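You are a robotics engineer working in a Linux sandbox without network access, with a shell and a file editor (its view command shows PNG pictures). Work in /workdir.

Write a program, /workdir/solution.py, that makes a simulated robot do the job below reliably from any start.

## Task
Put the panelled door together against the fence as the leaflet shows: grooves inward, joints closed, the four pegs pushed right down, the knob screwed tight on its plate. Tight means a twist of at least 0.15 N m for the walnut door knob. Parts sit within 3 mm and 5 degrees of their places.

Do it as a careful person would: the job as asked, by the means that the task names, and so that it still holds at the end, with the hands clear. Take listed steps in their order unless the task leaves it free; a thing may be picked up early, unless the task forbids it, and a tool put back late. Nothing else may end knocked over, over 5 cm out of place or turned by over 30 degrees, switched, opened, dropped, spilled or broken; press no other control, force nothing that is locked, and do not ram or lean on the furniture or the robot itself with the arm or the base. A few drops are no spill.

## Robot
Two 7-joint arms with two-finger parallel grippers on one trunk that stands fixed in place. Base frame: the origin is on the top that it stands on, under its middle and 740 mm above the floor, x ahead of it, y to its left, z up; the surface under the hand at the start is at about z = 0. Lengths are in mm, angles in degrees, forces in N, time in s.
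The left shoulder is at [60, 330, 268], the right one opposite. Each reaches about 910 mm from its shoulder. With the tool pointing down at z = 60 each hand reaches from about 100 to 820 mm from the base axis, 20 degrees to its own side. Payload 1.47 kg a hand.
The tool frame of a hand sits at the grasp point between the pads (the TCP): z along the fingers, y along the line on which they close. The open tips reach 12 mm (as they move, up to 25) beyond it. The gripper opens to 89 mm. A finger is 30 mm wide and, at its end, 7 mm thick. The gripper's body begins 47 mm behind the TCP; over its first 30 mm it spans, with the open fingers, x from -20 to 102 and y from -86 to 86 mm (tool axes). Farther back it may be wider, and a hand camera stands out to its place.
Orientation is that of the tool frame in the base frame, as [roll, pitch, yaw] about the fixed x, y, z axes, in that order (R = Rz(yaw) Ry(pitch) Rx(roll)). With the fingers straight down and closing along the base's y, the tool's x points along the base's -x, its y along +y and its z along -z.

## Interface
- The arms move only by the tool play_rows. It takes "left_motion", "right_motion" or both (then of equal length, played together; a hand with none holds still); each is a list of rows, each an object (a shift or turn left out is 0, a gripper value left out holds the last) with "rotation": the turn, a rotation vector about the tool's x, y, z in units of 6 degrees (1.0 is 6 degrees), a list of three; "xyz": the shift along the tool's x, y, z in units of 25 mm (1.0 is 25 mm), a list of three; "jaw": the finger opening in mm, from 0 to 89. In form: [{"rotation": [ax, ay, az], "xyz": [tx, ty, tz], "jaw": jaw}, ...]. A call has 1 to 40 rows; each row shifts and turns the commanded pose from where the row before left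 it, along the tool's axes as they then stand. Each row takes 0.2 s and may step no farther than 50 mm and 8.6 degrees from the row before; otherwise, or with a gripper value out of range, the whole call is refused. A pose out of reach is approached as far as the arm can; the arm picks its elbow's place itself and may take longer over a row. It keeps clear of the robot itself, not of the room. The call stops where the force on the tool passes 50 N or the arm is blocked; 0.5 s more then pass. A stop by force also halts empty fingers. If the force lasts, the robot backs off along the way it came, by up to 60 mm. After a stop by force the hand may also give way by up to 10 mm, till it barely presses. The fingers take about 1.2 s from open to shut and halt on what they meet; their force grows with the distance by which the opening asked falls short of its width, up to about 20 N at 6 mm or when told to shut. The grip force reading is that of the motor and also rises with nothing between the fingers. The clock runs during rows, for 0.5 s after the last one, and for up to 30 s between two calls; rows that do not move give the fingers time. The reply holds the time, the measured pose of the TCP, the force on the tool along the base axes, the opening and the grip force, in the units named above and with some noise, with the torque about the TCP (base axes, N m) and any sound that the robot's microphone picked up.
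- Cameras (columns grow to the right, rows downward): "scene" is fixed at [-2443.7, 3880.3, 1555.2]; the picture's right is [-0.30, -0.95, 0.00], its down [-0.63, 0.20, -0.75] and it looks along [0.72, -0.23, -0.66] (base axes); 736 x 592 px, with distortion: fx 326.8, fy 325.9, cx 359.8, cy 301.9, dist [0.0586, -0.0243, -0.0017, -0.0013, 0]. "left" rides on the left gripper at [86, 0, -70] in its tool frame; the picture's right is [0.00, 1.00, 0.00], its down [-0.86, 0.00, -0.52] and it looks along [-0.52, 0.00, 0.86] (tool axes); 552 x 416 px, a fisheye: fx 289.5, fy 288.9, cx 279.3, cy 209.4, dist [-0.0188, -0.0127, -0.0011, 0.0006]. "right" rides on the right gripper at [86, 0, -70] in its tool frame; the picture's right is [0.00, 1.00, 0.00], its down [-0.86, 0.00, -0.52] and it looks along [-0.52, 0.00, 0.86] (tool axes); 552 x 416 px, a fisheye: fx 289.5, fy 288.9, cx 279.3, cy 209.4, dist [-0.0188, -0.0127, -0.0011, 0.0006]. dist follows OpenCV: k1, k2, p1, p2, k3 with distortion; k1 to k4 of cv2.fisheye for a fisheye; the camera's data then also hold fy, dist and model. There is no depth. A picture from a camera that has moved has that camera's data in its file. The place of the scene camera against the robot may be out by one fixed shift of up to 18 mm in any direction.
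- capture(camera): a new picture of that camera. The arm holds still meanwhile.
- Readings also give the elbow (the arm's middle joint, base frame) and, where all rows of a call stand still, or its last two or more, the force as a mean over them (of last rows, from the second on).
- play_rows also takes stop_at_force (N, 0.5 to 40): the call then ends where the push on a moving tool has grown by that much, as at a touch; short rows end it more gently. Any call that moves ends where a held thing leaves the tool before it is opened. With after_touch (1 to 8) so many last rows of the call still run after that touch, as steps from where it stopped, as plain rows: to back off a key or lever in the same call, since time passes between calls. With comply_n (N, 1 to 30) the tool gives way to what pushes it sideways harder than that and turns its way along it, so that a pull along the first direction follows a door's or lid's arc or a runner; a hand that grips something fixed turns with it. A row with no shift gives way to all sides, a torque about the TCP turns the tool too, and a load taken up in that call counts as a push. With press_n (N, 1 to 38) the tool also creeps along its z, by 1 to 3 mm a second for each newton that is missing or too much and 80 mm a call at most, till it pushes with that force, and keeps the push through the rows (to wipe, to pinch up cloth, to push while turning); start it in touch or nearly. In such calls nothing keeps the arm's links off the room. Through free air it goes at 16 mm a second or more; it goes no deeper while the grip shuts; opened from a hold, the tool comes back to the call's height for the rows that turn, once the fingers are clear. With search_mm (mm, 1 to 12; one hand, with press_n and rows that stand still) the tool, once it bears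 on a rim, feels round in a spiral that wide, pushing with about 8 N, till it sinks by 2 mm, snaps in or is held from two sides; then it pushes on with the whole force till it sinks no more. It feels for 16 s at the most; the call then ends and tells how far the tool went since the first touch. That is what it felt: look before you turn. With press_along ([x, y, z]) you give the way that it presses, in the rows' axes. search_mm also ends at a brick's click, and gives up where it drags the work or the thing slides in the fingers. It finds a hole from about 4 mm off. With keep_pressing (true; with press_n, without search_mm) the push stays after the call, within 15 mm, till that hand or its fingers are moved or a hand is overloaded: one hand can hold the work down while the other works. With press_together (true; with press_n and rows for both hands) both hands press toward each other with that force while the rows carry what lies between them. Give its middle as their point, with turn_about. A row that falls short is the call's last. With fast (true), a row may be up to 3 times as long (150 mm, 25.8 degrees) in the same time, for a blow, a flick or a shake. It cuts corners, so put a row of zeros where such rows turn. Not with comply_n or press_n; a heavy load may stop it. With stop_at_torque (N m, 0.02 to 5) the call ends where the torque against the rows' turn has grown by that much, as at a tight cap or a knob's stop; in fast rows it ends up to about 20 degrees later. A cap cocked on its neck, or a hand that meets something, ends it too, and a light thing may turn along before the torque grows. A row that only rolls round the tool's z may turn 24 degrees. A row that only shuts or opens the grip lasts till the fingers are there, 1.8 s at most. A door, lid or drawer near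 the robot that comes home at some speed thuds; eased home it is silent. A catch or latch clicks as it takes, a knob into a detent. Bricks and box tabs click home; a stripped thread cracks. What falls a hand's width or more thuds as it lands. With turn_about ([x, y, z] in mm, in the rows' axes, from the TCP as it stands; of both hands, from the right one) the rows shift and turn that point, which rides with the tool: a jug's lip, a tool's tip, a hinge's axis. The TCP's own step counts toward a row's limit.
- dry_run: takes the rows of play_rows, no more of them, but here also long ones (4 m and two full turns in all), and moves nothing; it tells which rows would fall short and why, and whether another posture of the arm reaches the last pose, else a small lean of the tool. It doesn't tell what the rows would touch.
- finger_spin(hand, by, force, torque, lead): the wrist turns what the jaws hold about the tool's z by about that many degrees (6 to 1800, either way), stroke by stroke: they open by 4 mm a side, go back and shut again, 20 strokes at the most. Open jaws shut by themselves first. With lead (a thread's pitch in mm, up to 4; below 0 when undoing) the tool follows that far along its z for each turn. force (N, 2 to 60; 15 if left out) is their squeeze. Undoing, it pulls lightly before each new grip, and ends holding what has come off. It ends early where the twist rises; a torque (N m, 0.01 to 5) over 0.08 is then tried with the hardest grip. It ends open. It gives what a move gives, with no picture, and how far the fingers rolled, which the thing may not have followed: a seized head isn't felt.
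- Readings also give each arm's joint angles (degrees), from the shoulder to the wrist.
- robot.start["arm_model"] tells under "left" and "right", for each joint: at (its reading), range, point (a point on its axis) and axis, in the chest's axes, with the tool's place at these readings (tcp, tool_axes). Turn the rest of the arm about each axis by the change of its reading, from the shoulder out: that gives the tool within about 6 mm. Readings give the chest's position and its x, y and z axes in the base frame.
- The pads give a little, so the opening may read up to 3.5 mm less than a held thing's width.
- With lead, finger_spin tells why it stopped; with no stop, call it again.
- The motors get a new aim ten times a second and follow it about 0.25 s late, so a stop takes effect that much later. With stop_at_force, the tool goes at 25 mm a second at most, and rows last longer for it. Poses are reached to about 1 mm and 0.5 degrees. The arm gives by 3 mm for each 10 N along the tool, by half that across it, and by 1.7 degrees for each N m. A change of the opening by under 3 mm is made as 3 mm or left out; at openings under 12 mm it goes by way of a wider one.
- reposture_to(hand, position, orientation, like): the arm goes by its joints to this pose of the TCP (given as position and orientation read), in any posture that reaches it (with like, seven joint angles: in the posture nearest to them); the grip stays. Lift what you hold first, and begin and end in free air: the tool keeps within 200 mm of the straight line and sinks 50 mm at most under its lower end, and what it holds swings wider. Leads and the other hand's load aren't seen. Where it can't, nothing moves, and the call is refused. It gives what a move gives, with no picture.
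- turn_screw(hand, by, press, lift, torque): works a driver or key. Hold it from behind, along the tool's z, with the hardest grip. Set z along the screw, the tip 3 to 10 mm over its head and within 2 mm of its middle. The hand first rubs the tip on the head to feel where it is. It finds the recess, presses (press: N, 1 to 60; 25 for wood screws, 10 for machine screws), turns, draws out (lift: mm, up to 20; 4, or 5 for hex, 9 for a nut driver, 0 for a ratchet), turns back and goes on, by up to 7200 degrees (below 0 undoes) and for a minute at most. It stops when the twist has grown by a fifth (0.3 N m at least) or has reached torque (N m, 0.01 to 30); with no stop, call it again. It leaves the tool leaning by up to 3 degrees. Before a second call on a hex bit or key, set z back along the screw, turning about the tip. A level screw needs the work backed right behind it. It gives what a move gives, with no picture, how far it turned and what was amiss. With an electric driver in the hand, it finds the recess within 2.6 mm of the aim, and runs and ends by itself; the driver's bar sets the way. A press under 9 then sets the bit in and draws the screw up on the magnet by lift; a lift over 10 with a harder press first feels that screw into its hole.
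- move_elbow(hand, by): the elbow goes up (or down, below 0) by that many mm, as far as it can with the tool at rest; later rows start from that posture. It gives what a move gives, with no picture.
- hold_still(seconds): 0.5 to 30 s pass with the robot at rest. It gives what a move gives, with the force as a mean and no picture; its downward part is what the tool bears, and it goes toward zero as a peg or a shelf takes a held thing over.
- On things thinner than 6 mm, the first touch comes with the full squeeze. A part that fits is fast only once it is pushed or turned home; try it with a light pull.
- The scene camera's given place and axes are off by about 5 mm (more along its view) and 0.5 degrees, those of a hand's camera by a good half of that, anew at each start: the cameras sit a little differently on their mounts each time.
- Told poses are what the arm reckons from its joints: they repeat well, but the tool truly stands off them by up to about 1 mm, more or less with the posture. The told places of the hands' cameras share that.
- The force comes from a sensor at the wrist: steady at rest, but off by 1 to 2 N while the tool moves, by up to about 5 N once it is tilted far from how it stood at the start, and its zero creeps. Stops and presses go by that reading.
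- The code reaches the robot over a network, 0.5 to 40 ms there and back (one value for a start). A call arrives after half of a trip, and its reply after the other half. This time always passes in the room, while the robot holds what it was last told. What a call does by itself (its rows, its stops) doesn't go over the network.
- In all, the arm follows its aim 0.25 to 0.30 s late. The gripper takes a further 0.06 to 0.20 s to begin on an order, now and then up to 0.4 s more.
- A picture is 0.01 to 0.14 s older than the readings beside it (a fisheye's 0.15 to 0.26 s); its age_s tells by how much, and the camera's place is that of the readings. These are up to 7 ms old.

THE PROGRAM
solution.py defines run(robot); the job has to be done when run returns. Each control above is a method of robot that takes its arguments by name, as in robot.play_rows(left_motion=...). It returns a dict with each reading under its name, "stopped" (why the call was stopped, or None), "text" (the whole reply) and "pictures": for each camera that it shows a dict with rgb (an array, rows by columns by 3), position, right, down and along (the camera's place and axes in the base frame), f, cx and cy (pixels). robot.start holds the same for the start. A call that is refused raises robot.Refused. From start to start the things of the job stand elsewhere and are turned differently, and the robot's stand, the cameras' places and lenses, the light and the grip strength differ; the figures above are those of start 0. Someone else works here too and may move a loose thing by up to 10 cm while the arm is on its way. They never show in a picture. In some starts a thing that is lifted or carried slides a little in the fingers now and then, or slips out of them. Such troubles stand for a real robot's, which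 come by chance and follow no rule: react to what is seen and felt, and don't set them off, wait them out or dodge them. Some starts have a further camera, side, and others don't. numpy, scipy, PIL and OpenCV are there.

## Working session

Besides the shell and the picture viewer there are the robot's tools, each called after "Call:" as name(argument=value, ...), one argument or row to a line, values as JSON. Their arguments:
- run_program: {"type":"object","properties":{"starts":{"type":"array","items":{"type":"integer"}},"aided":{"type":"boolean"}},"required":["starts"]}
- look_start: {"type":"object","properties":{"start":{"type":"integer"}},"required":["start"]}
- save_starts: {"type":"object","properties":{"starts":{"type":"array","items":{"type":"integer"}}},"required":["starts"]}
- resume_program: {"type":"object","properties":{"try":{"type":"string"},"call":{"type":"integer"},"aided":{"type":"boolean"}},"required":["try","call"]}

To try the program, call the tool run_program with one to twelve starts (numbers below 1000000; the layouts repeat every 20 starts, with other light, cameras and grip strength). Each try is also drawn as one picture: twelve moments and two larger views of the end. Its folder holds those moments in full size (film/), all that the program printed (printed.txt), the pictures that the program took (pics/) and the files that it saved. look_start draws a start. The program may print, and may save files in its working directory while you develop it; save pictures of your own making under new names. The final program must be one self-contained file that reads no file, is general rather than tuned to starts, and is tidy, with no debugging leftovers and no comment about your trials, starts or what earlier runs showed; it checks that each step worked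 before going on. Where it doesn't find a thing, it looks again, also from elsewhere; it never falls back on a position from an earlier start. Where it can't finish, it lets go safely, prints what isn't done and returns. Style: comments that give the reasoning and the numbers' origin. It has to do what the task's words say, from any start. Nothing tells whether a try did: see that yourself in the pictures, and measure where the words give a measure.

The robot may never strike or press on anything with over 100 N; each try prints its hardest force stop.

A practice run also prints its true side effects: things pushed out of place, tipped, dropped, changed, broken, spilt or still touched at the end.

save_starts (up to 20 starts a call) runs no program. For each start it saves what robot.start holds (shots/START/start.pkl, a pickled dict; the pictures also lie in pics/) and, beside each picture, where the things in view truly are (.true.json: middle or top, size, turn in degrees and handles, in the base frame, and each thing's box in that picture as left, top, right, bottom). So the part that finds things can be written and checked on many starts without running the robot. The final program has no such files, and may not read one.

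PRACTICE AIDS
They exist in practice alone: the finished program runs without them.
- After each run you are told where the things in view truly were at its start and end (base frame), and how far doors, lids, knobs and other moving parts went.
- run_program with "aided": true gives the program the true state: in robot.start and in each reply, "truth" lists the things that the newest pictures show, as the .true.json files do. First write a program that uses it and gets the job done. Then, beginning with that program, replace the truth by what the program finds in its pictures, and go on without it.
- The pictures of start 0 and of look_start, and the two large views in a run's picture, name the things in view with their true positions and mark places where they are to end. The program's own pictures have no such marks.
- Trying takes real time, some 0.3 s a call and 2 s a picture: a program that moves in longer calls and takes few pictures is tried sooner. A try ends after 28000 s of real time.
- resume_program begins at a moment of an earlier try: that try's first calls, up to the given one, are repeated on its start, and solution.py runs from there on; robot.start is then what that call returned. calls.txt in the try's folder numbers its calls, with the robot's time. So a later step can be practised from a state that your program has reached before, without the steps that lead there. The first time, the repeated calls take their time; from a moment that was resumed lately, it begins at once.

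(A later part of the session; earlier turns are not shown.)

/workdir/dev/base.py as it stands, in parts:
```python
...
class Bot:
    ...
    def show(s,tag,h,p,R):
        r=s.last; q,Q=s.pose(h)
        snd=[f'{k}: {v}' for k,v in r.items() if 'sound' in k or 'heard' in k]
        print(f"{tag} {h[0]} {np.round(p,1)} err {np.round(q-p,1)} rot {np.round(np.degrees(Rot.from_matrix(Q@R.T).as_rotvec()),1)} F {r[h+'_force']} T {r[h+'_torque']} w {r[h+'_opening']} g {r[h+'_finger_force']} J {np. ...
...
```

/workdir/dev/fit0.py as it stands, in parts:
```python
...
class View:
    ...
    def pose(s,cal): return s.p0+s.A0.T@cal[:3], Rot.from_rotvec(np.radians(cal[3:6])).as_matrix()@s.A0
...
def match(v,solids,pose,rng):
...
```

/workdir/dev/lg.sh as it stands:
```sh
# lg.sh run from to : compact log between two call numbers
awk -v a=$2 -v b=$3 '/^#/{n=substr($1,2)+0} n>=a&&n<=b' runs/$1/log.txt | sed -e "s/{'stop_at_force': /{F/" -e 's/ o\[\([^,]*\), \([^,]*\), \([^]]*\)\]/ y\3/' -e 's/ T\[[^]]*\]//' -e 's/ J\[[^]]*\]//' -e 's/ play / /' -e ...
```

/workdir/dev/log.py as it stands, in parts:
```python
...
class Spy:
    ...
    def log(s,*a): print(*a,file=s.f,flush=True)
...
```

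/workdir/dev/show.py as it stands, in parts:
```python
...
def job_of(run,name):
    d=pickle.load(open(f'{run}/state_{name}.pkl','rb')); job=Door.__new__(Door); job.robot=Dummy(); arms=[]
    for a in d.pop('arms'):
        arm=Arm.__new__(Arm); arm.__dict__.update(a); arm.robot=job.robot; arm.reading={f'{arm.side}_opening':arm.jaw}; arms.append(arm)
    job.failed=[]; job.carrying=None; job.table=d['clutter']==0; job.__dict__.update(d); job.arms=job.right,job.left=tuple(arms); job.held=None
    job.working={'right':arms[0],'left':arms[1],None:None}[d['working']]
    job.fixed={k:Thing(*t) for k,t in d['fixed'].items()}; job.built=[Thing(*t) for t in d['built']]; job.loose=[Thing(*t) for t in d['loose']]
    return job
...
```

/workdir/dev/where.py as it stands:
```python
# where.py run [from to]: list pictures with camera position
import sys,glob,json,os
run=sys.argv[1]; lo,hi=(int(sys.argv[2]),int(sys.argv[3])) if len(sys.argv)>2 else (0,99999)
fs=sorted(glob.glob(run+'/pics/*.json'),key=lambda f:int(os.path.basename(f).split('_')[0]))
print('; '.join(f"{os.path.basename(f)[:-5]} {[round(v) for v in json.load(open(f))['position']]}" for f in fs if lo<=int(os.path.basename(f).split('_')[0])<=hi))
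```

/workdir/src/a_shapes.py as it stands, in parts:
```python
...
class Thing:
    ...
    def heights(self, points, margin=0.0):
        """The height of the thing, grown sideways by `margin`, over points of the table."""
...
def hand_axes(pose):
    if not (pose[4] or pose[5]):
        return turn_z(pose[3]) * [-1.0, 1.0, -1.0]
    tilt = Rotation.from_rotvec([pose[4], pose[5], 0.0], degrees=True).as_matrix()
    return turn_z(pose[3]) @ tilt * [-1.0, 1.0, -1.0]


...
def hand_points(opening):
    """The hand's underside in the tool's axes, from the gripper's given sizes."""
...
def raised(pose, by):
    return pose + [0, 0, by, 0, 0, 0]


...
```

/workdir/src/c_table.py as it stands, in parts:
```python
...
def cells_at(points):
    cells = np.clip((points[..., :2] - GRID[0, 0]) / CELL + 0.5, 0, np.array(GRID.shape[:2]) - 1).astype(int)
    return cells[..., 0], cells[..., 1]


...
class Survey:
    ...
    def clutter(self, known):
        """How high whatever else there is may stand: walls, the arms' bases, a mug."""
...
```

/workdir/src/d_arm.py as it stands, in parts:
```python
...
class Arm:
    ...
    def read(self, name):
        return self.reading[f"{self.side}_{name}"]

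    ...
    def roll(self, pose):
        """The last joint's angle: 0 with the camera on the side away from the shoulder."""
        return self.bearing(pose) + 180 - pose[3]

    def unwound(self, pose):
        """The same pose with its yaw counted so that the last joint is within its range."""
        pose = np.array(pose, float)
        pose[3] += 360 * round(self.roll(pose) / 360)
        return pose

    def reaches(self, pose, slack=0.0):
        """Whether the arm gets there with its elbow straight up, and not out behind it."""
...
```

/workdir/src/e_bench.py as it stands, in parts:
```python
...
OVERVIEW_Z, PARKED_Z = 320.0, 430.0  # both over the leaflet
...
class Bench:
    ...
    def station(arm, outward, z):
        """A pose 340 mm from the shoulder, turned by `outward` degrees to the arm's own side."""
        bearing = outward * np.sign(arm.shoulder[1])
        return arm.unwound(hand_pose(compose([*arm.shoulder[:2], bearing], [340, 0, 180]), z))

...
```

```bash
cd /workdir && python3 dev/where.py runs/052_start157 290 480; cat v/crop.py; sed -n 1,140p src/a_shapes.py
```

```text
291_right [372, -276, 145]; 293_right [397, -277, 165]; 306_right [406, -247, 165]; 310_right [161, -546, 144]; 314_right [181, -564, 145]; 316_right [331, -448, 142]; 325_right [391, -314, 139]; 331_left [398, -312, 166]; 353_left [405, -283, 166]; 359_left [406, -283, 164]; 366_left [406, -283, 165]; 371_right [486, -171, 389]; 374_right [427, -635, 390]; 376_right [382, -568, 391]; 380_right [425, -211, 388]; 383_right [285, -436, 390]; 387_left [426, 80, 390]; 390_left [340, 48, 390]; 392_left [402, -242, 164]; 397_right [486, -169, 388]; 400_right [428, -636, 390]; 403_right [381, -567, 390]; 406_right [426, -210, 389]; 408_right [285, -437, 390]; 413_left [424, 79, 390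]; 415_left [339, 49, 390]; 417_left [431, -284, 164]; 424_right [486, -170, 389]; 427_right [426, -635, 390]; 429_right [382, -568, 390]; 433_right [426, -211, 390]; 436_right [285, -437, 390]; 440_left [424, 80, 390]; 442_left [338, 48, 391]; 444_left [432, -244, 166]; 450_right [486, -171, 389]; 453_right [428, -635, 390]; 455_right [382, -567, 391]; 459_right [426, -212, 389]; 462_right [285, -436, 389]; 466_left [424, 80, 390]; 468_left [338, 48, 390]; 473_right [402, -284, 165]
# crop.py run x y z half_mm : crops of all pictures that show the point
import sys,glob,json,os,cv2,numpy as np
run=sys.argv[1]; P=np.array([float(a) for a in sys.argv[2:5]]); half=float(sys.argv[5]); lo,hi=(int(sys.argv[6]),int(sys.argv[7])) if len(sys.argv)>6 else (0,9999)
fs=sorted(glob.glob(run+'/pics/*.json'),key=lambda f:int(os.path.basename(f).split('_')[0])); ims=[]
for f in fs:
    d=json.load(open(f)); n=os.path.basename(f)[:-5]
    if 'scene' in n or 'side' in n or not lo<=int(n.split('_')[0])<=hi: continue
    A=np.array([d[k] for k in('right','down','along')]); x,y,z=A@(P-d['position']); r=np.hypot(x,y); a=np.arctan2(r,z); D=np.linalg.norm([x,y,z])
    a*=np.polyval([*d['dist'][::-1],1],a*a); u,v=d['cx']+d['f']*x/r*a,d['cy']+d['f']*y/r*a
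    if a>.95 or not(5<u<547 and 5<v<370): continue
    im=cv2.imread(f[:-5]+'.png'); s=90/(half/D*d['f'])
    c=cv2.warpAffine(im,np.array([[s,0,90-s*u],[0,s,90-s*v]]),(180,180),flags=cv2.INTER_CUBIC); cv2.putText(c,n,(3,14),0,.5,(0,255,255),1); ims.append(c)
while len(ims)%8: ims.append(ims[0]*0)
cv2.imwrite('/workdir/v/a.png',np.vstack([np.hstack(ims[i:i+8]) for i in range(0,len(ims),8)]))
"""Puts the panelled door together against the fence, in the leaflet's order.

The hand cameras survey the table and are calibrated on its fixed things. Each
part is laid down just short of its place, measured again, and slid home on
the table, which keeps tongues and grooves level with each other. Whichever arm
reaches both ends of a move makes it; if neither does, the part changes hands
on the table. When a part slips, is gone or does not go in, the hand lets go,
the table is surveyed anew, what has fallen is set right, and the step repeated.

Units are mm, degrees and N. A thing's pose is [x, y, yaw] in the base frame.
"""
import contextlib
import functools
import itertools
import math
from collections import Counter, namedtuple

import cv2
import numpy as np
from scipy.spatial.transform import Rotation


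class Retry(Exception):
    """The table is not as expected: look it over again and repeat the step."""


class Slip(Retry):
    """The held thing has left the fingers."""


class GiveUp(Exception):
    """The job cannot be finished."""


def wrap(angle, period=360.0):
    return (angle + period / 2) % period - period / 2


def turn_z(yaw):
    c, s = math.cos(math.radians(yaw)), math.sin(math.radians(yaw))
    return np.array([[c, -s, 0.0], [s, c, 0.0], [0.0, 0.0, 1.0]])


def compose(frame, local):
    """The pose that `local` has when it is given in the axes of `frame`."""
    x, y, _ = turn_z(frame[2]) @ [local[0], local[1], 0.0]
    return np.array([frame[0] + x, frame[1] + y, frame[2] + local[2]])


def relative(frame, pose):
    """The inverse of compose: `pose` in the axes of `frame`."""
    x, y, _ = turn_z(-frame[2]) @ [pose[0] - frame[0], pose[1] - frame[1], 0.0]
    return np.array([x, y, wrap(pose[2] - frame[2])])


def unit(vectors):
    return vectors / np.maximum(np.linalg.norm(vectors, axis=-1, keepdims=True), 1e-9)


def apart(a, b):
    return math.hypot(a[0] - b[0], a[1] - b[1])


def lattice(*axes):
    return np.stack(np.meshgrid(*axes, indexing="ij"), -1).reshape(-1, len(axes)).astype(float)


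def spaced(low, high, step):
    return np.linspace(low, high, int(math.ceil((high - low) / step)) + 1)


# --------------------------------------------------------------------------
# The things, as boxes and upright cylinders. Sizes were measured by fitting
# these shapes to close pictures. x runs along a part, +y toward its groove.
# --------------------------------------------------------------------------

# Median colours of lit top faces; side faces are about half as bright.
COLOURS = {"table": (75, 88, 97), "cherry": (140, 95, 67), "fence": (109, 77, 54),
           "maple": (198, 176, 131), "beech": (160, 127, 83), "brass": (140, 110, 48),
           "walnut": (72, 53, 41), "hole": (35, 25, 22), "steel": (125, 125, 125),
           "paper": (185, 180, 165)}
STUFF = {name: i for i, name in enumerate(COLOURS)}
PALETTE = np.array(list(COLOURS.values()), float)
BOARD_WOODS = [STUFF[name] for name in ("cherry", "fence", "maple")]

# `edged` says that the rim of the solid's top face is sharp enough to measure.
Solid = namedtuple("Solid", "stuff round low high edged")


def box(stuff, length, width, z0, z1, x=0.0, y=0.0, edged=True):
    return Solid(STUFF[stuff], False, np.array([x - length / 2, y - width / 2, z0]),
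                 np.array([x + length / 2, y + width / 2, z1]), edged)


def disc(stuff, diameter, z0, z1, x=0.0, y=0.0, edged=True):
    return box(stuff, diameter, diameter, z0, z1, x, y, edged)._replace(round=True)


def mark(stuff, diameter, z, x=0.0, y=0.0):
    return disc(stuff, diameter, z - 0.01, z + 0.01, x, y)


THICK = 18.0
PEG_HOLES = [(-113.0, 4.0), (113.0, 4.0)]
STUD, STUD_TOP = (0.0, -3.0), 28.7
PEG_SEATS = [(x, y) for x in (-22.0, 22.0) for y in (-22.0, 22.0)]
STILE = [box("cherry", 262, 36, 0, THICK)] + [mark("hole", 8.2, THICK, *at) for at in PEG_HOLES]
SHAPES = {
    # The fence's origin is the middle of its inner face; +x points into it.
    "fence": [box("fence", 27, 304, 0, 14, x=13.5)]
    + [box("fence", 30, 18, 0, 14, x=-15, y=y) for y in (-143, 143)]
    + [mark("steel", 7.5, 14, 13.5, y) for y in (-120, 0, 120)],
    "peg block": [box("beech", 72, 72, 0, 16), mark("steel", 7.5, 16)],
    "plate stand": [box("beech", 36, 36, 0, 4), disc("beech", 5, 4, 12, edged=False)],
    # The leaflet is a tent, 193 deep and 265 high, given as a stair that encloses it.
    "leaflet": [box("paper", 193 * (1 - z / 265), 420, z, z + 16.6, edged=False)
                for z in np.arange(0, 265, 16.6)],
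    "hinge stile": STILE,
    "knob stile": STILE + [disc("brass", 5, THICK, STUD_TOP, *STUD)],
    "end rail": [box("cherry", 108, 36, 0, THICK), box("cherry", 159, 24, 6, 12)]
    + [mark("hole", 9, 12, x) for x in (-68, 68)],
    "narrow rail": [box("cherry", 108, 26, 0, THICK), box("cherry", 117, 14, 6, 11.5, edged=False)],
    "panel": [box("maple", 117, 55, 6.5, 11.5), box("maple", 98, 38, 0, THICK, edged=False)],
    "plate": [disc("brass", 26, 0, 4.5), mark("hole", 6.6, 4.5)],
    "knob": [disc("walnut", 28, 17, 21), disc("walnut", 26.5, 21, 24.3), mark("walnut", 19.5, 0),
             disc("walnut", 24, 12, 17, edged=False), disc("walnut", 15, 0, 27, edged=False)],
    # The room that the door and the fingers need while it is put together, in the fence's axes.
    "site": [box("table", 250, 335, 0, THICK, x=-125, y=-12.5, edged=False)],
    "peg": [disc("walnut", 8, 2.3, 37), mark("walnut", 8, 2.3), disc("walnut", 3, 0, 38, edged=False)],
    # What a fall or a knock can make of the small things. Those that lie have their foot toward -x.
    "plate (tipped)": [box("brass", 8, 26, 0, 26, edged=False)],
    "peg (lying)": [box("walnut", 38, 8, 0, 8, edged=False)],
    "peg (crosswise)": [box("walnut", 8, 38, 0, 8, edged=False)],
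    "knob (lying)": [box("walnut", length, width, 0, 28, x=x, edged=False)
                     for length, width, x in ((7, 27, 7), (14, 22, 7), (29, 12, 0), (7, 18, -10))],
    "knob (upturned)": [disc("walnut", 28, 0, 27, edged=False)],
    # A peg's hole on its own, with some of the stile round it.
    "hole": [disc("cherry", 20, 0, 0.02, edged=False), mark("hole", 8.2, 0.03)],
}
```

```bash
cd /workdir && grep -n -E "^#(29[2-6]|31[1-4]|31[7-9]|320) " runs/052_start157/log.txt | cut -c1-260; W=170 bash dev/lg.sh 052_start157 396 440 x | grep -A12 -E '^> push' | head -50
```

```text
491:#292 play l {'stop_at_force': 8.0} t589.0 p[286.7, -313.4, 24.4] o[179.8, -0.1, -0.2] F[-0.4, -0.1, 0.3] T[0.01, -0.04, 0.01] w64.8 g0.0 J[63, 57, 11, 65, -10, 58, 75] e[171, 79, 383]  
492:#293 play l  t590.6 p[286.6, -313.2, 24.3] o[179.9, -0.1, -0.2] F[-0.2, 0.2, 0.2] T[-0.03, -0.01, 0.0] w54.7 g27.6 J[63, 57, 11, 65, -10, 58, 75] e[171, 79, 383]  
494:#294 play l {'stop_at_force': 10.0} t592.9 p[295.9, -313.5, 24.5] o[179.9, 0.2, -0.2] F[-6.5, 1.9, 1.7] T[-0.02, -0.07, -0.06] w54.7 g27.6 J[63, 58, 11, 63, -10, 59, 74] e[174, 79, 379]  
495:#295 play l  t594.5 p[295.9, -313.4, 24.4] o[179.9, 0.1, -0.2] F[-0.5, 0.2, -0.3] T[-0.03, -0.05, -0.02] w62.0 g0.0 J[63, 58, 11, 63, -10, 59, 74] e[174, 79, 379]  
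496:#296 play l  t595.8 p[299.9, -312.9, 70.4] o[179.9, 0.1, -0.2] F[-0.3, 0.2, -0.1] T[-0.03, -0.03, -0.01] w62.0 g0.0 J[63, 54, 11, 61, -10, 64, 73] e[173, 85, 396]  
517:#311 play l  t637.7 p[223.7, -282.9, 73.8] o[180.0, -0.1, -90.0] F[-0.1, -0.1, -0.3] T[0.02, 0.0, -0.01] w0.0 g20.2 J[52, 45, 30, 82, -25, 58, 0] e[184, 122, 440]  
518:#312 play l {'stop_at_force': 8.0} t640.2 p[223.9, -283.4, 27.0] o[180.0, -0.1, -89.9] F[-0.3, 0.1, 0.1] T[-0.01, -0.03, 0.0] w0.0 g20.1 J[53, 50, 28, 83, -27, 53, 0] e[190, 110, 420]  
519:#313 play l {'stop_at_force': 10.0} t642.4 p[232.6, -283.3, 28.2] o[180.0, -0.1, -89.9] F[-1.5, -0.1, 2.2] T[-0.01, -0.02, -0.02] w0.0 g19.7 J[53, 50, 28, 82, -27, 54, 0] e[192, 111, 420]  
520:#314 play l  t644.1 p[223.8, -282.4, 74.1] o[180.0, -0.1, -89.9] F[-0.1, -0.1, -0.4] T[0.03, 0.0, -0.01] w0.0 g19.9 J[52, 45, 30, 82, -25, 58, 0] e[183, 122, 441]  
528:#317 play l  t651.5 p[221.9, -282.8, 74.0] o[-179.9, -0.1, -89.9] F[-0.3, -0.1, -0.3] T[0.03, -0.01, -0.01] w0.0 g22.1 J[52, 45, 30, 83, -25, 58, 0] e[185, 121, 441]  
529:#318 play l {'stop_at_force': 8.0} t654.0 p[221.4, -282.8, 26.5] o[-179.9, -0.1, -89.8] F[-0.3, 0.0, -0.3] T[0.0, -0.02, 0.0] w0.0 g22.2 J[53, 49, 29, 83, -27, 53, 0] e[189, 110, 422]  
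530:#319 play l {'stop_at_force': 10.0} t656.6 p[232.7, -282.7, 28.3] o[-179.9, -0.1, -89.8] F[-0.3, 0.4, 0.4] T[0.02, -0.03, -0.01] w0.0 g22.3 J[53, 50, 28, 82, -27, 53, 0] e[193, 110, 419]  
531:#320 play l  t658.3 p[221.6, -283.4, 74.2] o[-179.9, -0.1, -89.8] F[-0.3, 0.0, -0.3] T[0.01, -0.02, -0.01] w0.0 g22.4 J[53, 45, 30, 82, -25, 58, 0] e[184, 120, 441]  
> push [ 231.19 -283.86 0.16] 10.201595619266627 10 30
RETRY no hand can push there build>step>fit>settle><genexpr>>advance>shove>push
> let_go
=== state r397 after call 397
> survey
#398 l t794.6 p[384.0,197.9,95.7] y-13.7 F[-0.6,0.1,0.1] w59.6 g0.0 
#399 l t796.9 p[387.6,242.1,320.1] y-14.8 F[-0.2,0.1,-0.1] w59.6 g0.1 
#400 move l {'by': 60} t798.0 p[387.6,242.1,320.1] y-14.8 F[0.1,0.0,0.0] w59.6 g0.0 
#401 l t799.9 p[388.2,418.5,430.2] y15.2 F[-0.1,0.2,-0.2] w59.6 g0.0 
#402 r t802.2 p[399.3,-169.8,319.8] y-0.1 F[-0.4,0.2,0.2] w88.8 g0.1 
#403 cap right -> pic 79
#404 r t804.6 p[373.8,-388.0,320.3] y4.7 F[-0.6,0.2,0.1] w88.8 g0.0 
#405 r t806.7 p[343.0,-650.6,320.6] y10.4 F[-0.4,0.3,0.1] w88.8 g0.1 
--
> push [ 232.97 -283.9 0.16] 9.631939853477775 10 30
#426 r t841.3 p[388.9,-242.4,320.2] y15.1 F[-0.5,0.0,0.1] w60.1 g0.0 
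#427 r t843.2 p[388.0,-417.9,429.8] y-15.2 F[-0.1,0.0,-0.2] w60.1 g0.0 
#428 l t845.1 p[388.4,241.9,320.1] y-15.0 F[-0.2,0.0,-0.2] w88.3 g0.0 
#429 l t848.4 p[310.0,-1.4,74.9] y-49.7 F[-0.3,0.2,0.1] w0.0 g22.7 
#430 l t850.8 p[219.6,-283.6,74.0] y-89.8 F[0.0,0.1,-0.3] w0.0 g22.7 
#431 l {F8.0} t853.3 p[219.9,-283.8,27.6] y-89.8 F[-0.5,0.3,1.0] w0.0 g22.7 
#432 l {F10.0} t856.2 p[233.2,-284.2,28.4] y-89.9 F[-1.4,-0.8,2.5] w0.0 g22.1 
#433 l t858.0 p[219.0,-283.5,73.4] y-89.8 F[-0.2,0.0,-0.1] w0.0 g22.8 
> inspect 6 panel[ 300.7 -283.7 0.2] ..
#434 l t861.4 p[349.4,120.3,75.0] y-32.3 F[-0.2,0.2,-0.3] w0.0 g22.8 
#435 l t864.3 p[388.6,240.8,321.0] y-15.0 F[0.0,0.0,-0.1] w0.0 g22.5 
#436 l t867.0 p[388.5,418.0,430.4] y14.9 F[-0.1,-0.1,-0.2] w0.0 g22.9 
--
> push [ 230.07 -283.7 0.16] 12.205194521112148 10 30
RETRY no hand can push there build>step>fit>settle><genexpr>>advance>shove>push
> let_go
=== state r439 after call 439
> survey
#440 r t875.2 p[387.9,-241.7,320.0] y15.0 F[-0.8,0.3,-0.2] w60.1 g0.0 
```

```bash
cd /workdir && python3 - <<'E'
import glob,re,collections
rows=[];br=[]
for f in sorted(glob.glob('runs/0[45]*/log.txt')):
    L=open(f).read().split('\n'); seq=collections.defaultdict(list)
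    for i,l in enumerate(L):
        m=re.match(r'\s+off (\d) \[(.*)\]',l)
        if m and int(m[1]) in (2,3,4,5,6):
            seq[int(m[1])].append([round(float(x),1) for x in m[2].split()])
    for n,s in seq.items():
        rows.append((n,len(s)))
        if len(s)>2: br.append((f.split('/')[1],n,s[:5]))
print(collections.Counter(rows))
for b in br: print(*b)
E
cat src/c_table.py | sed -n 1,75p
```

```text
Counter({(3, 2): 23, (2, 2): 22, (4, 2): 21, (5, 2): 21, (6, 3): 21, (4, 3): 1, (2, 3): 1, (5, 3): 1, (4, 5): 1, (6, 12): 1, (6, 4): 1, (5, 4): 1})
041_start106 6 [[-13.9, -29.8, -0.2], [-4.4, -0.7, -0.1], [-1.1, -0.4, -0.1]]
041_start109 6 [[-14.3, -29.6, 0.1], [-4.0, -0.8, 0.1], [1.7, -0.8, -0.1]]
041_start110 6 [[-14.0, -27.7, 0.1], [-3.8, 1.6, -0.2], [-0.6, 1.5, -0.2]]
041_start111 4 [[-13.4, -29.7, -0.1], [0.0, -1.7, -0.1], [0.3, -0.7, 0.1]]
041_start111 6 [[-13.8, -29.1, -0.4], [-3.8, -0.8, -0.1], [-0.8, -0.9, -0.0]]
041_start112 6 [[-13.0, -28.6, -0.2], [-4.2, 1.9, -0.0], [-0.6, 1.9, -0.2]]
041_start113 6 [[-12.6, -28.8, -0.2], [-3.9, 0.4, 0.0], [1.2, 0.2, 0.2]]
041_start114 6 [[-15.7, -29.4, -0.1], [-3.8, -0.2, -0.1], [0.1, -0.1, -0.2]]
041_start115 2 [[-13.9, -29.8, 0.0], [1.0, -1.5, 0.3], [1.2, -0.2, -0.2]]
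041_start115 6 [[-12.7, -30.0, -0.3], [-3.9, 0.4, -0.1], [0.8, 0.5, -0.0]]
041_start116 5 [[-13.8, -29.4, 0.0], [-0.3, -1.3, 0.0], [0.0, -0.9, -0.3]]
041_start116 6 [[-13.8, -29.4, -0.0], [-4.3, 0.1, -0.3], [0.7, 0.1, -0.1]]
041_start117 6 [[-13.9, -28.7, -0.6], [-4.1, 0.6, -0.6], [1.1, 0.7, -0.2]]
041_start118 6 [[-10.1, -30.2, -2.5], [-4.2, -0.2, -0.5], [-1.0, -0.1, -0.2]]
041_start119 6 [[-14.5, -28.6, -0.1], [-3.8, 1.6, -0.3], [1.3, 1.6, -0.3]]
052_start145 6 [[-12.7, -28.2, -0.0], [-4.5, -0.2, 0.0], [-0.1, -0.2, 0.1]]
052_start147 6 [[-13.9, -28.1, -0.2], [-3.7, 0.3, 0.1], [-0.7, 0.2, -0.0]]
052_start153 6 [[-14.9, -29.5, -0.4], [-3.4, -0.9, -0.0], [1.4, -0.9, -0.0]]
052_start154 6 [[-14.1, -29.2, -0.1], [-4.0, 0.3, -0.0], [-0.2, 0.5, -0.0]]
052_start155 6 [[-13.2, -30.5, 0.0], [-4.6, 2.9, 0.1], [0.9, 2.8, -0.0]]
052_start156 6 [[-12.6, -29.1, -0.4], [-3.9, 0.6, -0.1], [0.2, 0.5, 0.0]]
052_start157 4 [[-13.2, -29.8, 0.2], [-0.2, -1.8, -0.0], [-0.3, -1.3, 0.0], [0.5, -1.2, 0.1], [0.2, -0.5, 0.0]]
052_start157 6 [[-13.4, -29.7, -0.5], [-3.8, 0.1, 0.1], [-6.0, 0.4, -0.1], [-9.6, -0.2, -0.0], [-9.8, 0.1, -0.1]]
052_start158 6 [[-14.1, -28.4, 0.1], [-3.4, -0.4, 0.0], [0.9, -0.5, -0.2]]
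052_start159 6 [[-14.3, -29.9, -0.4], [-4.0, -2.0, -0.1], [0.6, -1.8, -0.2], [0.3, -0.7, 0.0]]
052_start165 6 [[-14.3, -29.3, -0.4], [-4.2, -0.9, -0.0], [0.0, -0.8, 0.0]]
052_start167 5 [[-14.2, -29.9, -0.1], [-0.3, -2.1, -0.0], [-0.2, -1.5, 0.2], [-0.4, -0.7, -0.0]]
052_start167 6 [[-13.8, -30.6, 0.1], [-3.9, 0.5, 0.3], [-0.3, 0.3, -0.0]]
# --------------------------------------------------------------------------
# The table as a map of 2 mm cells, as far as the arms reach
# --------------------------------------------------------------------------

CELL = 2.0
GRID = np.stack(np.meshgrid(np.arange(-120, 800, CELL), np.arange(-960, 860, CELL), indexing="ij"), -1)
TALL = 999.0  # the height given to what no camera saw past
ASKEW = 28.0  # the height given to a board that has fallen on another one: its top is at 20 to 45


def window(pose, radius):
    low = np.maximum((pose[:2] - radius - GRID[0, 0]) / CELL, 0).astype(int)
    high = np.maximum((pose[:2] + radius - GRID[0, 0]) / CELL + 2, 0).astype(int)
    return slice(low[0], high[0]), slice(low[1], high[1])


def cells_at(points):
    cells = np.clip((points[..., :2] - GRID[0, 0]) / CELL + 0.5, 0, np.array(GRID.shape[:2]) - 1).astype(int)
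    return cells[..., 0], cells[..., 1]


def height_map(things, margin):
    heights = np.zeros(GRID.shape[:2], np.float32)
    for thing in things:
        cells = window(thing.pose, thing.radius + margin)
        heights[cells] = np.maximum(heights[cells], thing.heights(GRID[cells], margin))
    return heights


def blob(radius):
    size = 2 * round(radius / CELL) + 1
    return cv2.getStructuringElement(cv2.MORPH_ELLIPSE, (size, size))


class Survey:
    """Finds things by their outlines in a set of views, laid over each other."""

    def __init__(self, views):
        self.views, self.bare = views, {}

    @staticmethod
    def plane(z):
        return np.dstack([GRID, np.full(GRID.shape[:2], z)]).astype(np.float32)

    def see_through(self, z):
        """Where some camera sees the bare table through the plane at height z."""
        if z not in self.bare:
            each = [view.likeness(STUFF["table"], self.plane(z)) for view in self.views]
            self.bare[z] = np.nan_to_num(each).max(0).astype(np.float32)
        return self.bare[z]

    def likeness(self, stuff, z, known=()):
        """How much the views show that stuff at height z. Where the `known` things would look
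        like it anyway, a view does not count; where none counts, the answer is a doubtful 0.3."""
        plane, total, weights = self.plane(z), 0.003, 0.01
        for view in self.views:
            likeness, explained = view.likeness(stuff, plane), np.zeros(GRID.shape[:2], np.uint8)
            if known:
                alike = cv2.dilate(np.uint8(likeness > 0.2), blob(2)) > 0
                _, met, top = cast(known, view.eye, plane[alike] - view.eye)
                explained[alike] = resemblance(stuff, PALETTE[met] * np.where(top, 0.7, 0.5)[:, None]) > 0.2
            counts = np.isfinite(likeness) & (cv2.dilate(explained, blob(2)) == 0)
            weight = counts * unit(view.eye - plane)[..., 2] ** 6  # steep views count most
            total, weights = total + weight * np.nan_to_num(likeness), weights + weight
        return (total / weights).astype(np.float32)

    def evidence(self, stuff, z):
        """From -1 (empty) to 1 (filled by that stuff) at height z."""
        return (1 - self.see_through(z)) * self.likeness(stuff, z) - self.see_through(z)

    @staticmethod
    def outline(kind, yaw):
        """A filter that gives 2 on evidence with just that shape and empty room round it."""
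        thing = Thing(kind, [0.0, 0.0, yaw])
        steps = np.arange(-round(thing.radius / CELL) - 6, round(thing.radius / CELL) + 7) * CELL
```

```bash
cd /workdir && sed -n 140,305p src/a_shapes.py; sed -n 125,159p src/c_table.py; cat dev/show.py
```

```text
SIDE, END, MARK = range(3)  # what a point of a rim lies on


def rim_points(solids):
    """Points along the measurable rims, 1 to 2 mm apart, their tangents and what they lie on."""
    points, tangents, roles = [], [], []
    for solid in (solid for solid in solids if solid.edged):
        middle, half = (solid.low + solid.high) / 2, (solid.high - solid.low) / 2
        middle[2] = solid.high[2]
        if solid.round:
            for a in np.linspace(0, 2 * math.pi, max(int(4.5 * half[0]), 24 * solids[0].round), endpoint=False):
                points.append(middle + half[0] * np.array([math.cos(a), math.sin(a), 0]))
                tangents.append([-math.sin(a), math.cos(a), 0])
                roles.append(SIDE if solids[0].round else MARK)
            continue
        for along, side in itertools.product((0, 1), (-1, 1)):
            for s in spaced(2.5 - half[along], half[along] - 2.5, 2.2):
                point = middle.copy()
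                point[along] += s
                point[1 - along] += side * half[1 - along]
                points.append(point)
                tangents.append(np.eye(3)[along])
                roles.append(END if along else SIDE)
    return np.reshape(points, (-1, 3)), np.reshape(tangents, (-1, 3)), np.array(roles)


RIMS = {kind: rim_points(solids) for kind, solids in SHAPES.items()}
UNDERSIDES = {kind: np.vstack([lattice(spaced(s.low[0], s.high[0], 5), spaced(s.low[1], s.high[1], 5), s.low[2:])
                               for s in solids]) for kind, solids in SHAPES.items()}


class Thing:
    def __init__(self, kind, pose, z=0.0):
        self.kind, self.pose, self.z = kind, np.array(pose, float), z
        self.part, self.solids, self.underside = kind.split(" (")[0], SHAPES[kind], UNDERSIDES[kind]
        self.groove_known, self.round = kind != "end rail", self.solids[0].round
        self.led = 0.0  # how far aside of its place the hand last led it into its joint
        self.is_board = self.solids[0].stuff in BOARD_WOODS
        self.radius = float(np.hypot(*np.abs(self.underside[:, :2]).max(0)))

    @property
    def origin(self):
        return np.array([self.pose[0], self.pose[1], self.z])

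    def to_base(self, points):
        return np.asarray(points, float) @ turn_z(self.pose[2]).T + self.origin

    @property
    def top(self):
        return self.z + max(solid.high[2] for solid in self.solids)

    def core(self, inset):
        """Points all over the top of a board's body, but `inset` mm in from its rim."""
        body = self.solids[0]
        spans = (spaced(body.low[k] + inset, body.high[k] - inset, 3) for k in (0, 1))
        return self.to_base(lattice(*spans, body.high[2:]))

    def at(self, pose, z=0.0):
        return Thing(self.kind, pose, z)

    def become(self, kind, turn=0.0):
        self.__init__(kind, self.pose + [0, 0, turn], self.z)

    def heights(self, points, margin=0.0):
        """The height of the thing, grown sideways by `margin`, over points of the table."""
        local = (points[..., :2] - self.pose[:2]) @ turn_z(self.pose[2])[:2, :2]
        heights = np.zeros(points.shape[:-1])
        for solid in self.solids:
            half = (solid.high - solid.low)[:2] / 2
            off = np.abs(local - solid.low[:2] - half)
            outside = (np.linalg.norm(off, axis=-1) - half[0] if solid.round
                       else np.linalg.norm(np.maximum(off - half, 0), axis=-1))
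            heights = np.maximum(heights, (outside <= margin) * (self.z + solid.high[2]))
        return heights


def cast(things, eye, rays):
    """What each ray meets first: (multiple of the ray, stuff, whether a top face)."""
    depth = eye[2] / np.maximum(-rays[:, 2], 1e-9)
    stuff, top = np.zeros(len(rays), int), np.ones(len(rays), bool)
    for thing in things:
        axes = turn_z(thing.pose[2])
        start, way = (eye - thing.origin) @ axes, rays @ axes + 1e-9
        for solid in thing.solids:
            a, b = (solid.low - start) / way, (solid.high - start) / way
            enter, leave = np.minimum(a, b), np.maximum(a, b)
            if solid.round:
                centre = ((solid.low + solid.high) / 2 - start)[:2]
                radius, flat = (solid.high[0] - solid.low[0]) / 2, (way[:, :2] ** 2).sum(1)
                middle = way[:, :2] @ centre / flat
                square = middle ** 2 - (centre @ centre - radius ** 2) / flat
                half = np.where(square > 0, np.sqrt(np.abs(square)), -1.0)
                enter[:, :2], leave[:, :2] = (middle - half)[:, None], (middle + half)[:, None]
            t = enter.max(1)
            hit = (t > 0) & (t < leave.min(1)) & (t < depth)
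            depth[hit], stuff[hit], top[hit] = t[hit], solid.stuff, enter[hit].argmax(1) == 2
    return depth, stuff, top


# --------------------------------------------------------------------------
# The hand. Its pose is [x, y, z, yaw, tilt about x, tilt about y]: at yaw 0 it
# points down, closes along y and has its camera on the robot's side. The tilts'
# axes turn with the yaw.
# --------------------------------------------------------------------------

OPEN = 89.0
CAMERA_MOUNT = np.array([86.0, 0.0, -70.0])


def hand_pose(flat, z, tilt=(0.0, 0.0)):
    return np.array([flat[0], flat[1], z, flat[2], tilt[0], tilt[1]], float)


def hand_axes(pose):
    if not (pose[4] or pose[5]):
        return turn_z(pose[3]) * [-1.0, 1.0, -1.0]
    tilt = Rotation.from_rotvec([pose[4], pose[5], 0.0], degrees=True).as_matrix()
    return turn_z(pose[3]) @ tilt * [-1.0, 1.0, -1.0]


def tip_depth(opening):
    """How far the fingertips reach past the TCP. They swing on 55 mm links, from the
    given 12 mm when open to the given 25 mm, which they reach at an opening of 19."""
    return 25.2 - 55 + math.sqrt(55 ** 2 - (opening / 2 - 9.5) ** 2)


@functools.lru_cache(maxsize=64)
def hand_points(opening):
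    """The hand's underside in the tool's axes, from the gripper's given sizes."""
    tip, inner = tip_depth(opening), opening / 2
    half = np.vstack([
        lattice(spaced(-15, 15, 4), [inner, inner + 3.5, inner + 7], [tip]),  # fingertip
        lattice(spaced(-15, 15, 4), [inner + 9.5], [tip - 8]),  # the finger thickens upward,
        lattice(spaced(-15, 15, 4), [inner + 12], [tip - 15]),  # by a third of a mm for each mm
        lattice(spaced(-15, 15, 6), spaced(inner, inner + 42, 6), [tip - 33]),  # its links
        lattice(spaced(-40, 108, 10), spaced(0, 45, 10), [-47])])  # body and camera
    return np.vstack([half, half * [1, -1, 1]])


# The wrist, which comes close to the table when the hand leans far: a ball of 130 mm beside the tool's axis.
WRIST = lattice(spaced(-130, 60, 15), spaced(-65, 65, 15), [-310, -250, -190])


def tips_at(flat, z, opening, tilt=(0.0, 0.0)):
    """The pose that has the middle of the fingertips over a point, and their lowest corner at height z."""
    pose = hand_pose(flat, z, tilt)
    corners = lattice([-15, 15], [-opening / 2 - 7, opening / 2 + 7], [tip_depth(opening)]) @ hand_axes(pose).T
    pose[:3] -= [*corners.mean(0)[:2], corners[:, 2].min()]
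    return pose


def raised(pose, by):
    return pose + [0, 0, by, 0, 0, 0]


def between(poses, step=8.0):
    """Poses along straight legs, so that no point of the hand moves over `step` mm."""
    path = [poses[0]]
    for a, b in zip(poses, poses[1:]):
        length = np.linalg.norm((b - a)[:3]) + 2 * np.linalg.norm((b - a)[3:])
        path += list(np.linspace(a, b, math.ceil(length / step) + 1)[1:])
    return path


    def scores(self, kind, evidence, yaws):
        best, best_yaws = np.full(evidence.shape, -2.0, np.float32), np.zeros(evidence.shape)
        for yaw in yaws:
            score = cv2.filter2D(evidence, -1, self.outline(kind, yaw), borderType=cv2.BORDER_CONSTANT)
            best_yaws[score > best] = yaw
            best = np.maximum(best, score)
        return best, best_yaws

    def clutter(self, known):
        """How high whatever else there is may stand: walls, the arms' bases, a mug."""
        heights = np.full(GRID.shape[:2], TALL, np.float32)
        for z in (160, 100, 50, 0):
            heights[self.see_through(z) > 0.5] = z
        heights[height_map(known, 14) > 0] = 0
        return cv2.morphologyEx(heights, cv2.MORPH_OPEN, blob(8))


class Room:
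    """Tells where a hand or a thing has `margin` mm to spare on all sides."""

    def __init__(self, clutter, things, margin):
        self.heights = np.maximum(cv2.dilate(clutter, blob(margin + 4)), height_map(things, margin))

    def free(self, points):
        heights = self.heights[cells_at(points)]
        return not np.any((heights > 0) & (points[..., 2] < heights + 1))

    def takes(self, thing):
        return self.free(thing.to_base(thing.underside))

    def passes(self, points, poses):
        """Whether points, given in the tool's axes, are free at all these poses of the hand."""
        return all(self.free(points @ hand_axes(pose).T + pose[:3]) for pose in poses)


# show.py run state pic... : draws matches of the state's things on pictures
exec(open('/workdir/dev/offline.py').read())
def state(run,name):
    d=pickle.load(open(f'{run}/state_{name}.pkl','rb'))
    E={a['side']:a['camera_error'] for a in d['arms']}
    return d,E,{k:Thing(*t) for k,t in d['fixed'].items()},[Thing(*t) for t in d['built']],[Thing(*t) for t in d['loose']]
def overlay(v,free,things,sc=2,reach=3):
    im=cv2.resize(v.picture['rgb'],None,fx=sc,fy=sc,interpolation=cv2.INTER_CUBIC)
    for t in free:
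        m=match_rims(v,t,things,reach)
        for p,r in zip(v.project(t.to_base(m.points)),misfits(m)):
            cv2.circle(im,tuple(np.round((p+.5)*sc-.5).astype(int).tolist()),1,(0,255,0) if abs(r)<1.2 else (255,0,0),-1)
    return im
def save(ims,cols=2,scale=1,name='a'):
    ims=list(ims)
    while len(ims)%cols: ims.append(ims[0]*0)
    im=np.vstack([np.hstack(ims[i:i+cols]) for i in range(0,len(ims),cols)])
    cv2.imwrite(f'/workdir/v/{name}.png',cv2.resize(im,None,fx=scale,fy=scale,interpolation=cv2.INTER_AREA)[...,::-1])
class Dummy:
    def __init__(s): s.n=0; s.start={'right_position':0}; s.Refused=KeyError
    def log(s,*a): print(*a)
def job_of(run,name):
    d=pickle.load(open(f'{run}/state_{name}.pkl','rb')); job=Door.__new__(Door); job.robot=Dummy(); arms=[]
    for a in d.pop('arms'):
        arm=Arm.__new__(Arm); arm.__dict__.update(a); arm.robot=job.robot; arm.reading={f'{arm.side}_opening':arm.jaw}; arms.append(arm)
    job.failed=[]; job.carrying=None; job.table=d['clutter']==0; job.__dict__.update(d); job.arms=job.right,job.left=tuple(arms); job.held=None
    job.working={'right':arms[0],'left':arms[1],None:None}[d['working']]
    job.fixed={k:Thing(*t) for k,t in d['fixed'].items()}; job.built=[Thing(*t) for t in d['built']]; job.loose=[Thing(*t) for t in d['loose']]
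    return job
def rect(v,frame,z,xr,yr,s=.15,grid=5):
    g=np.stack(np.meshgrid(np.arange(*xr,s),np.arange(*yr,s),indexing='ij'),-1)[::-1,::-1]
    P=Thing('fence',frame).to_base(np.dstack([g,np.full(g.shape[:2],z)]))
    im=cv2.remap(v.picture['rgb'],v.project(P).astype(np.float32),None,cv2.INTER_CUBIC).copy()
    if grid:
      for x in range(int(np.ceil(xr[0]/grid))*grid,int(xr[1]),grid):
        for y in range(int(np.ceil(yr[0]/grid))*grid,int(yr[1]),grid):
            cv2.circle(im,(int(round((g[0,0,1]-y)/s)),int(round((g[0,0,0]-x)/s))),1,(255,0,0) if x%10 or y%10 else (255,255,0),-1)
    return im
def by_call(V,n): return [v for v in V if v.picture['n']==n][0]
def truth(v,word=''):
    return [(t['name'][:12],t['centre'],t['yaw'],t['tilt']) for t in v.picture['truth'] or [] if word in t['name']]
def run_views(run,name):
    d,E,fixed,built,loose=state(run,name); return load_views(run,E)[0],fixed,built,loose
```

```bash
cd /workdir && cat dev/offline.py | head -30; cat > v/t152.py <<'E'
exec(open('/workdir/dev/show.py').read())
job=job_of('runs/052_start152','r90')
arm=job.left; print(arm.pose,arm.roll(arm.pose),[arm.reaches(arm.pose,s) for s in (0,7,15,30)])
print({k:t.pose.round(0) for k,t in job.fixed.items()})
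goal=arm.unwound(job.station(arm,-15,OVERVIEW_Z)); pts=hand_points(43.2)
for m in (6,0):
    room=job.room(m)
    for dz in (0,10,20,40,80,150,250):
        p=raised(arm.pose,dz); P=pts@hand_axes(p).T+p[:3]; h=room.heights[cells_at(P)]; bad=(h>0)&(P[:,2]<h+1)
        print(m,dz,arm.reaches(p,7),bad.sum(),P[bad][:2].round(0),h[bad][:2])
h=job.room(0).heights
im=np.uint8(np.clip(h,0,255))[::-1,::-1]; im=cv2.cvtColor(im,cv2.COLOR_GRAY2BGR)
c=job.clutter[::-1,::-1]; im[c>0]=im[c>0]*[0.3,0.3,1]
P=pts@hand_axes(arm.pose).T+arm.pose[:3]
for i,j in zip(*cells_at(P)): im[h.shape[0]-1-i,h.shape[1]-1-j]=(0,255,0)
cv2.imwrite('v/a.png',cv2.resize(im,None,fx=1.4,fy=1.4))
E
python3 v/t152.py
```

```text
# loads the final-style sources for offline tests
import glob,pickle,time,sys
for f in sorted(glob.glob('/workdir/src/*.py')): exec(compile(open(f).read(),f,'exec'))
np.set_printoptions(precision=2,suppress=True,linewidth=200)
sys.path.insert(0,'/workdir')
from plot_layouts import things as layout_things
KIND={'maple panel':'panel','walnut peg':'peg','brass knob plate':'plate','walnut door knob':'knob','door leaflet':'leaflet'}
def true_things(T):
    out=[]
    for t in T:
        k=KIND.get(t['name'],t['name'])
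        if k in SHAPES: out.append(Thing(k,[*t['centre'][:2],t['yaw']+(90 if k=='leaflet' else 0)],z=t['foot_top_z'][0]))
    return out
def layout(s):
    T=true_things(layout_things(s%20)); p=[t for t in T if t.kind=='plate'][0].pose
    return T+[Thing('fence',[p[0]+65,p[1]+400,0]),Thing('peg block',[p[0]+55,p[1]+775,0])]
def load_views(run,errors=None):
    errors=errors or {'left':np.zeros(6),'right':np.zeros(6)}; V=[]
    for p in pickle.load(open(run+'/pics.pkl','rb')):
        h=p['hand']; r=p['reading']; a=Arm.__new__(Arm); a.side=h; a.reading=r; a.pose=np.zeros(6)
        v=View(p,errors[h],a.measured(),r[h+'_opening']); v.hand=h; v.tool=a.measured(); V.append(v)
    return V,errors
[624.8  162.08  73.7  116.2    0.1   -0.2 ] 47.23560141226022 [np.True_, np.True_, np.True_, np.True_]
{'fence': array([ 490., -209.,    0.]), 'leaflet': array([ 638., -204.,   -2.]), 'peg block': array([480., 164.,   0.]), 'plate stand': array([ 424., -610.,   -0.])}
6 0 True 2 [[709.  94. 120.]
 [713.  85. 120.]] [999. 999.]
6 10 True 2 [[709.  94. 130.]
 [713.  85. 130.]] [999. 999.]
6 20 True 2 [[709.  94. 140.]
 [713.  85. 140.]] [999. 999.]
6 40 True 2 [[709.  94. 160.]
 [713.  85. 160.]] [999. 999.]
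6 80 True 2 [[709.  94. 200.]
 [713.  85. 200.]] [999. 999.]
6 150 True 2 [[709.  94. 270.]
 [713.  85. 270.]] [999. 999.]
6 250 True 2 [[709.  94. 370.]
 [713.  85. 370.]] [999. 999.]
0 0 True 1 [[713.  85. 120.]] [999.]
0 10 True 1 [[713.  85. 130.]] [999.]
0 20 True 1 [[713.  85. 140.]] [999.]
0 40 True 1 [[713.  85. 160.]] [999.]
0 80 True 1 [[713.  85. 200.]] [999.]
0 150 True 1 [[713.  85. 270.]] [999.]
0 250 True 1 [[713.  85. 370.]] [999.]
```

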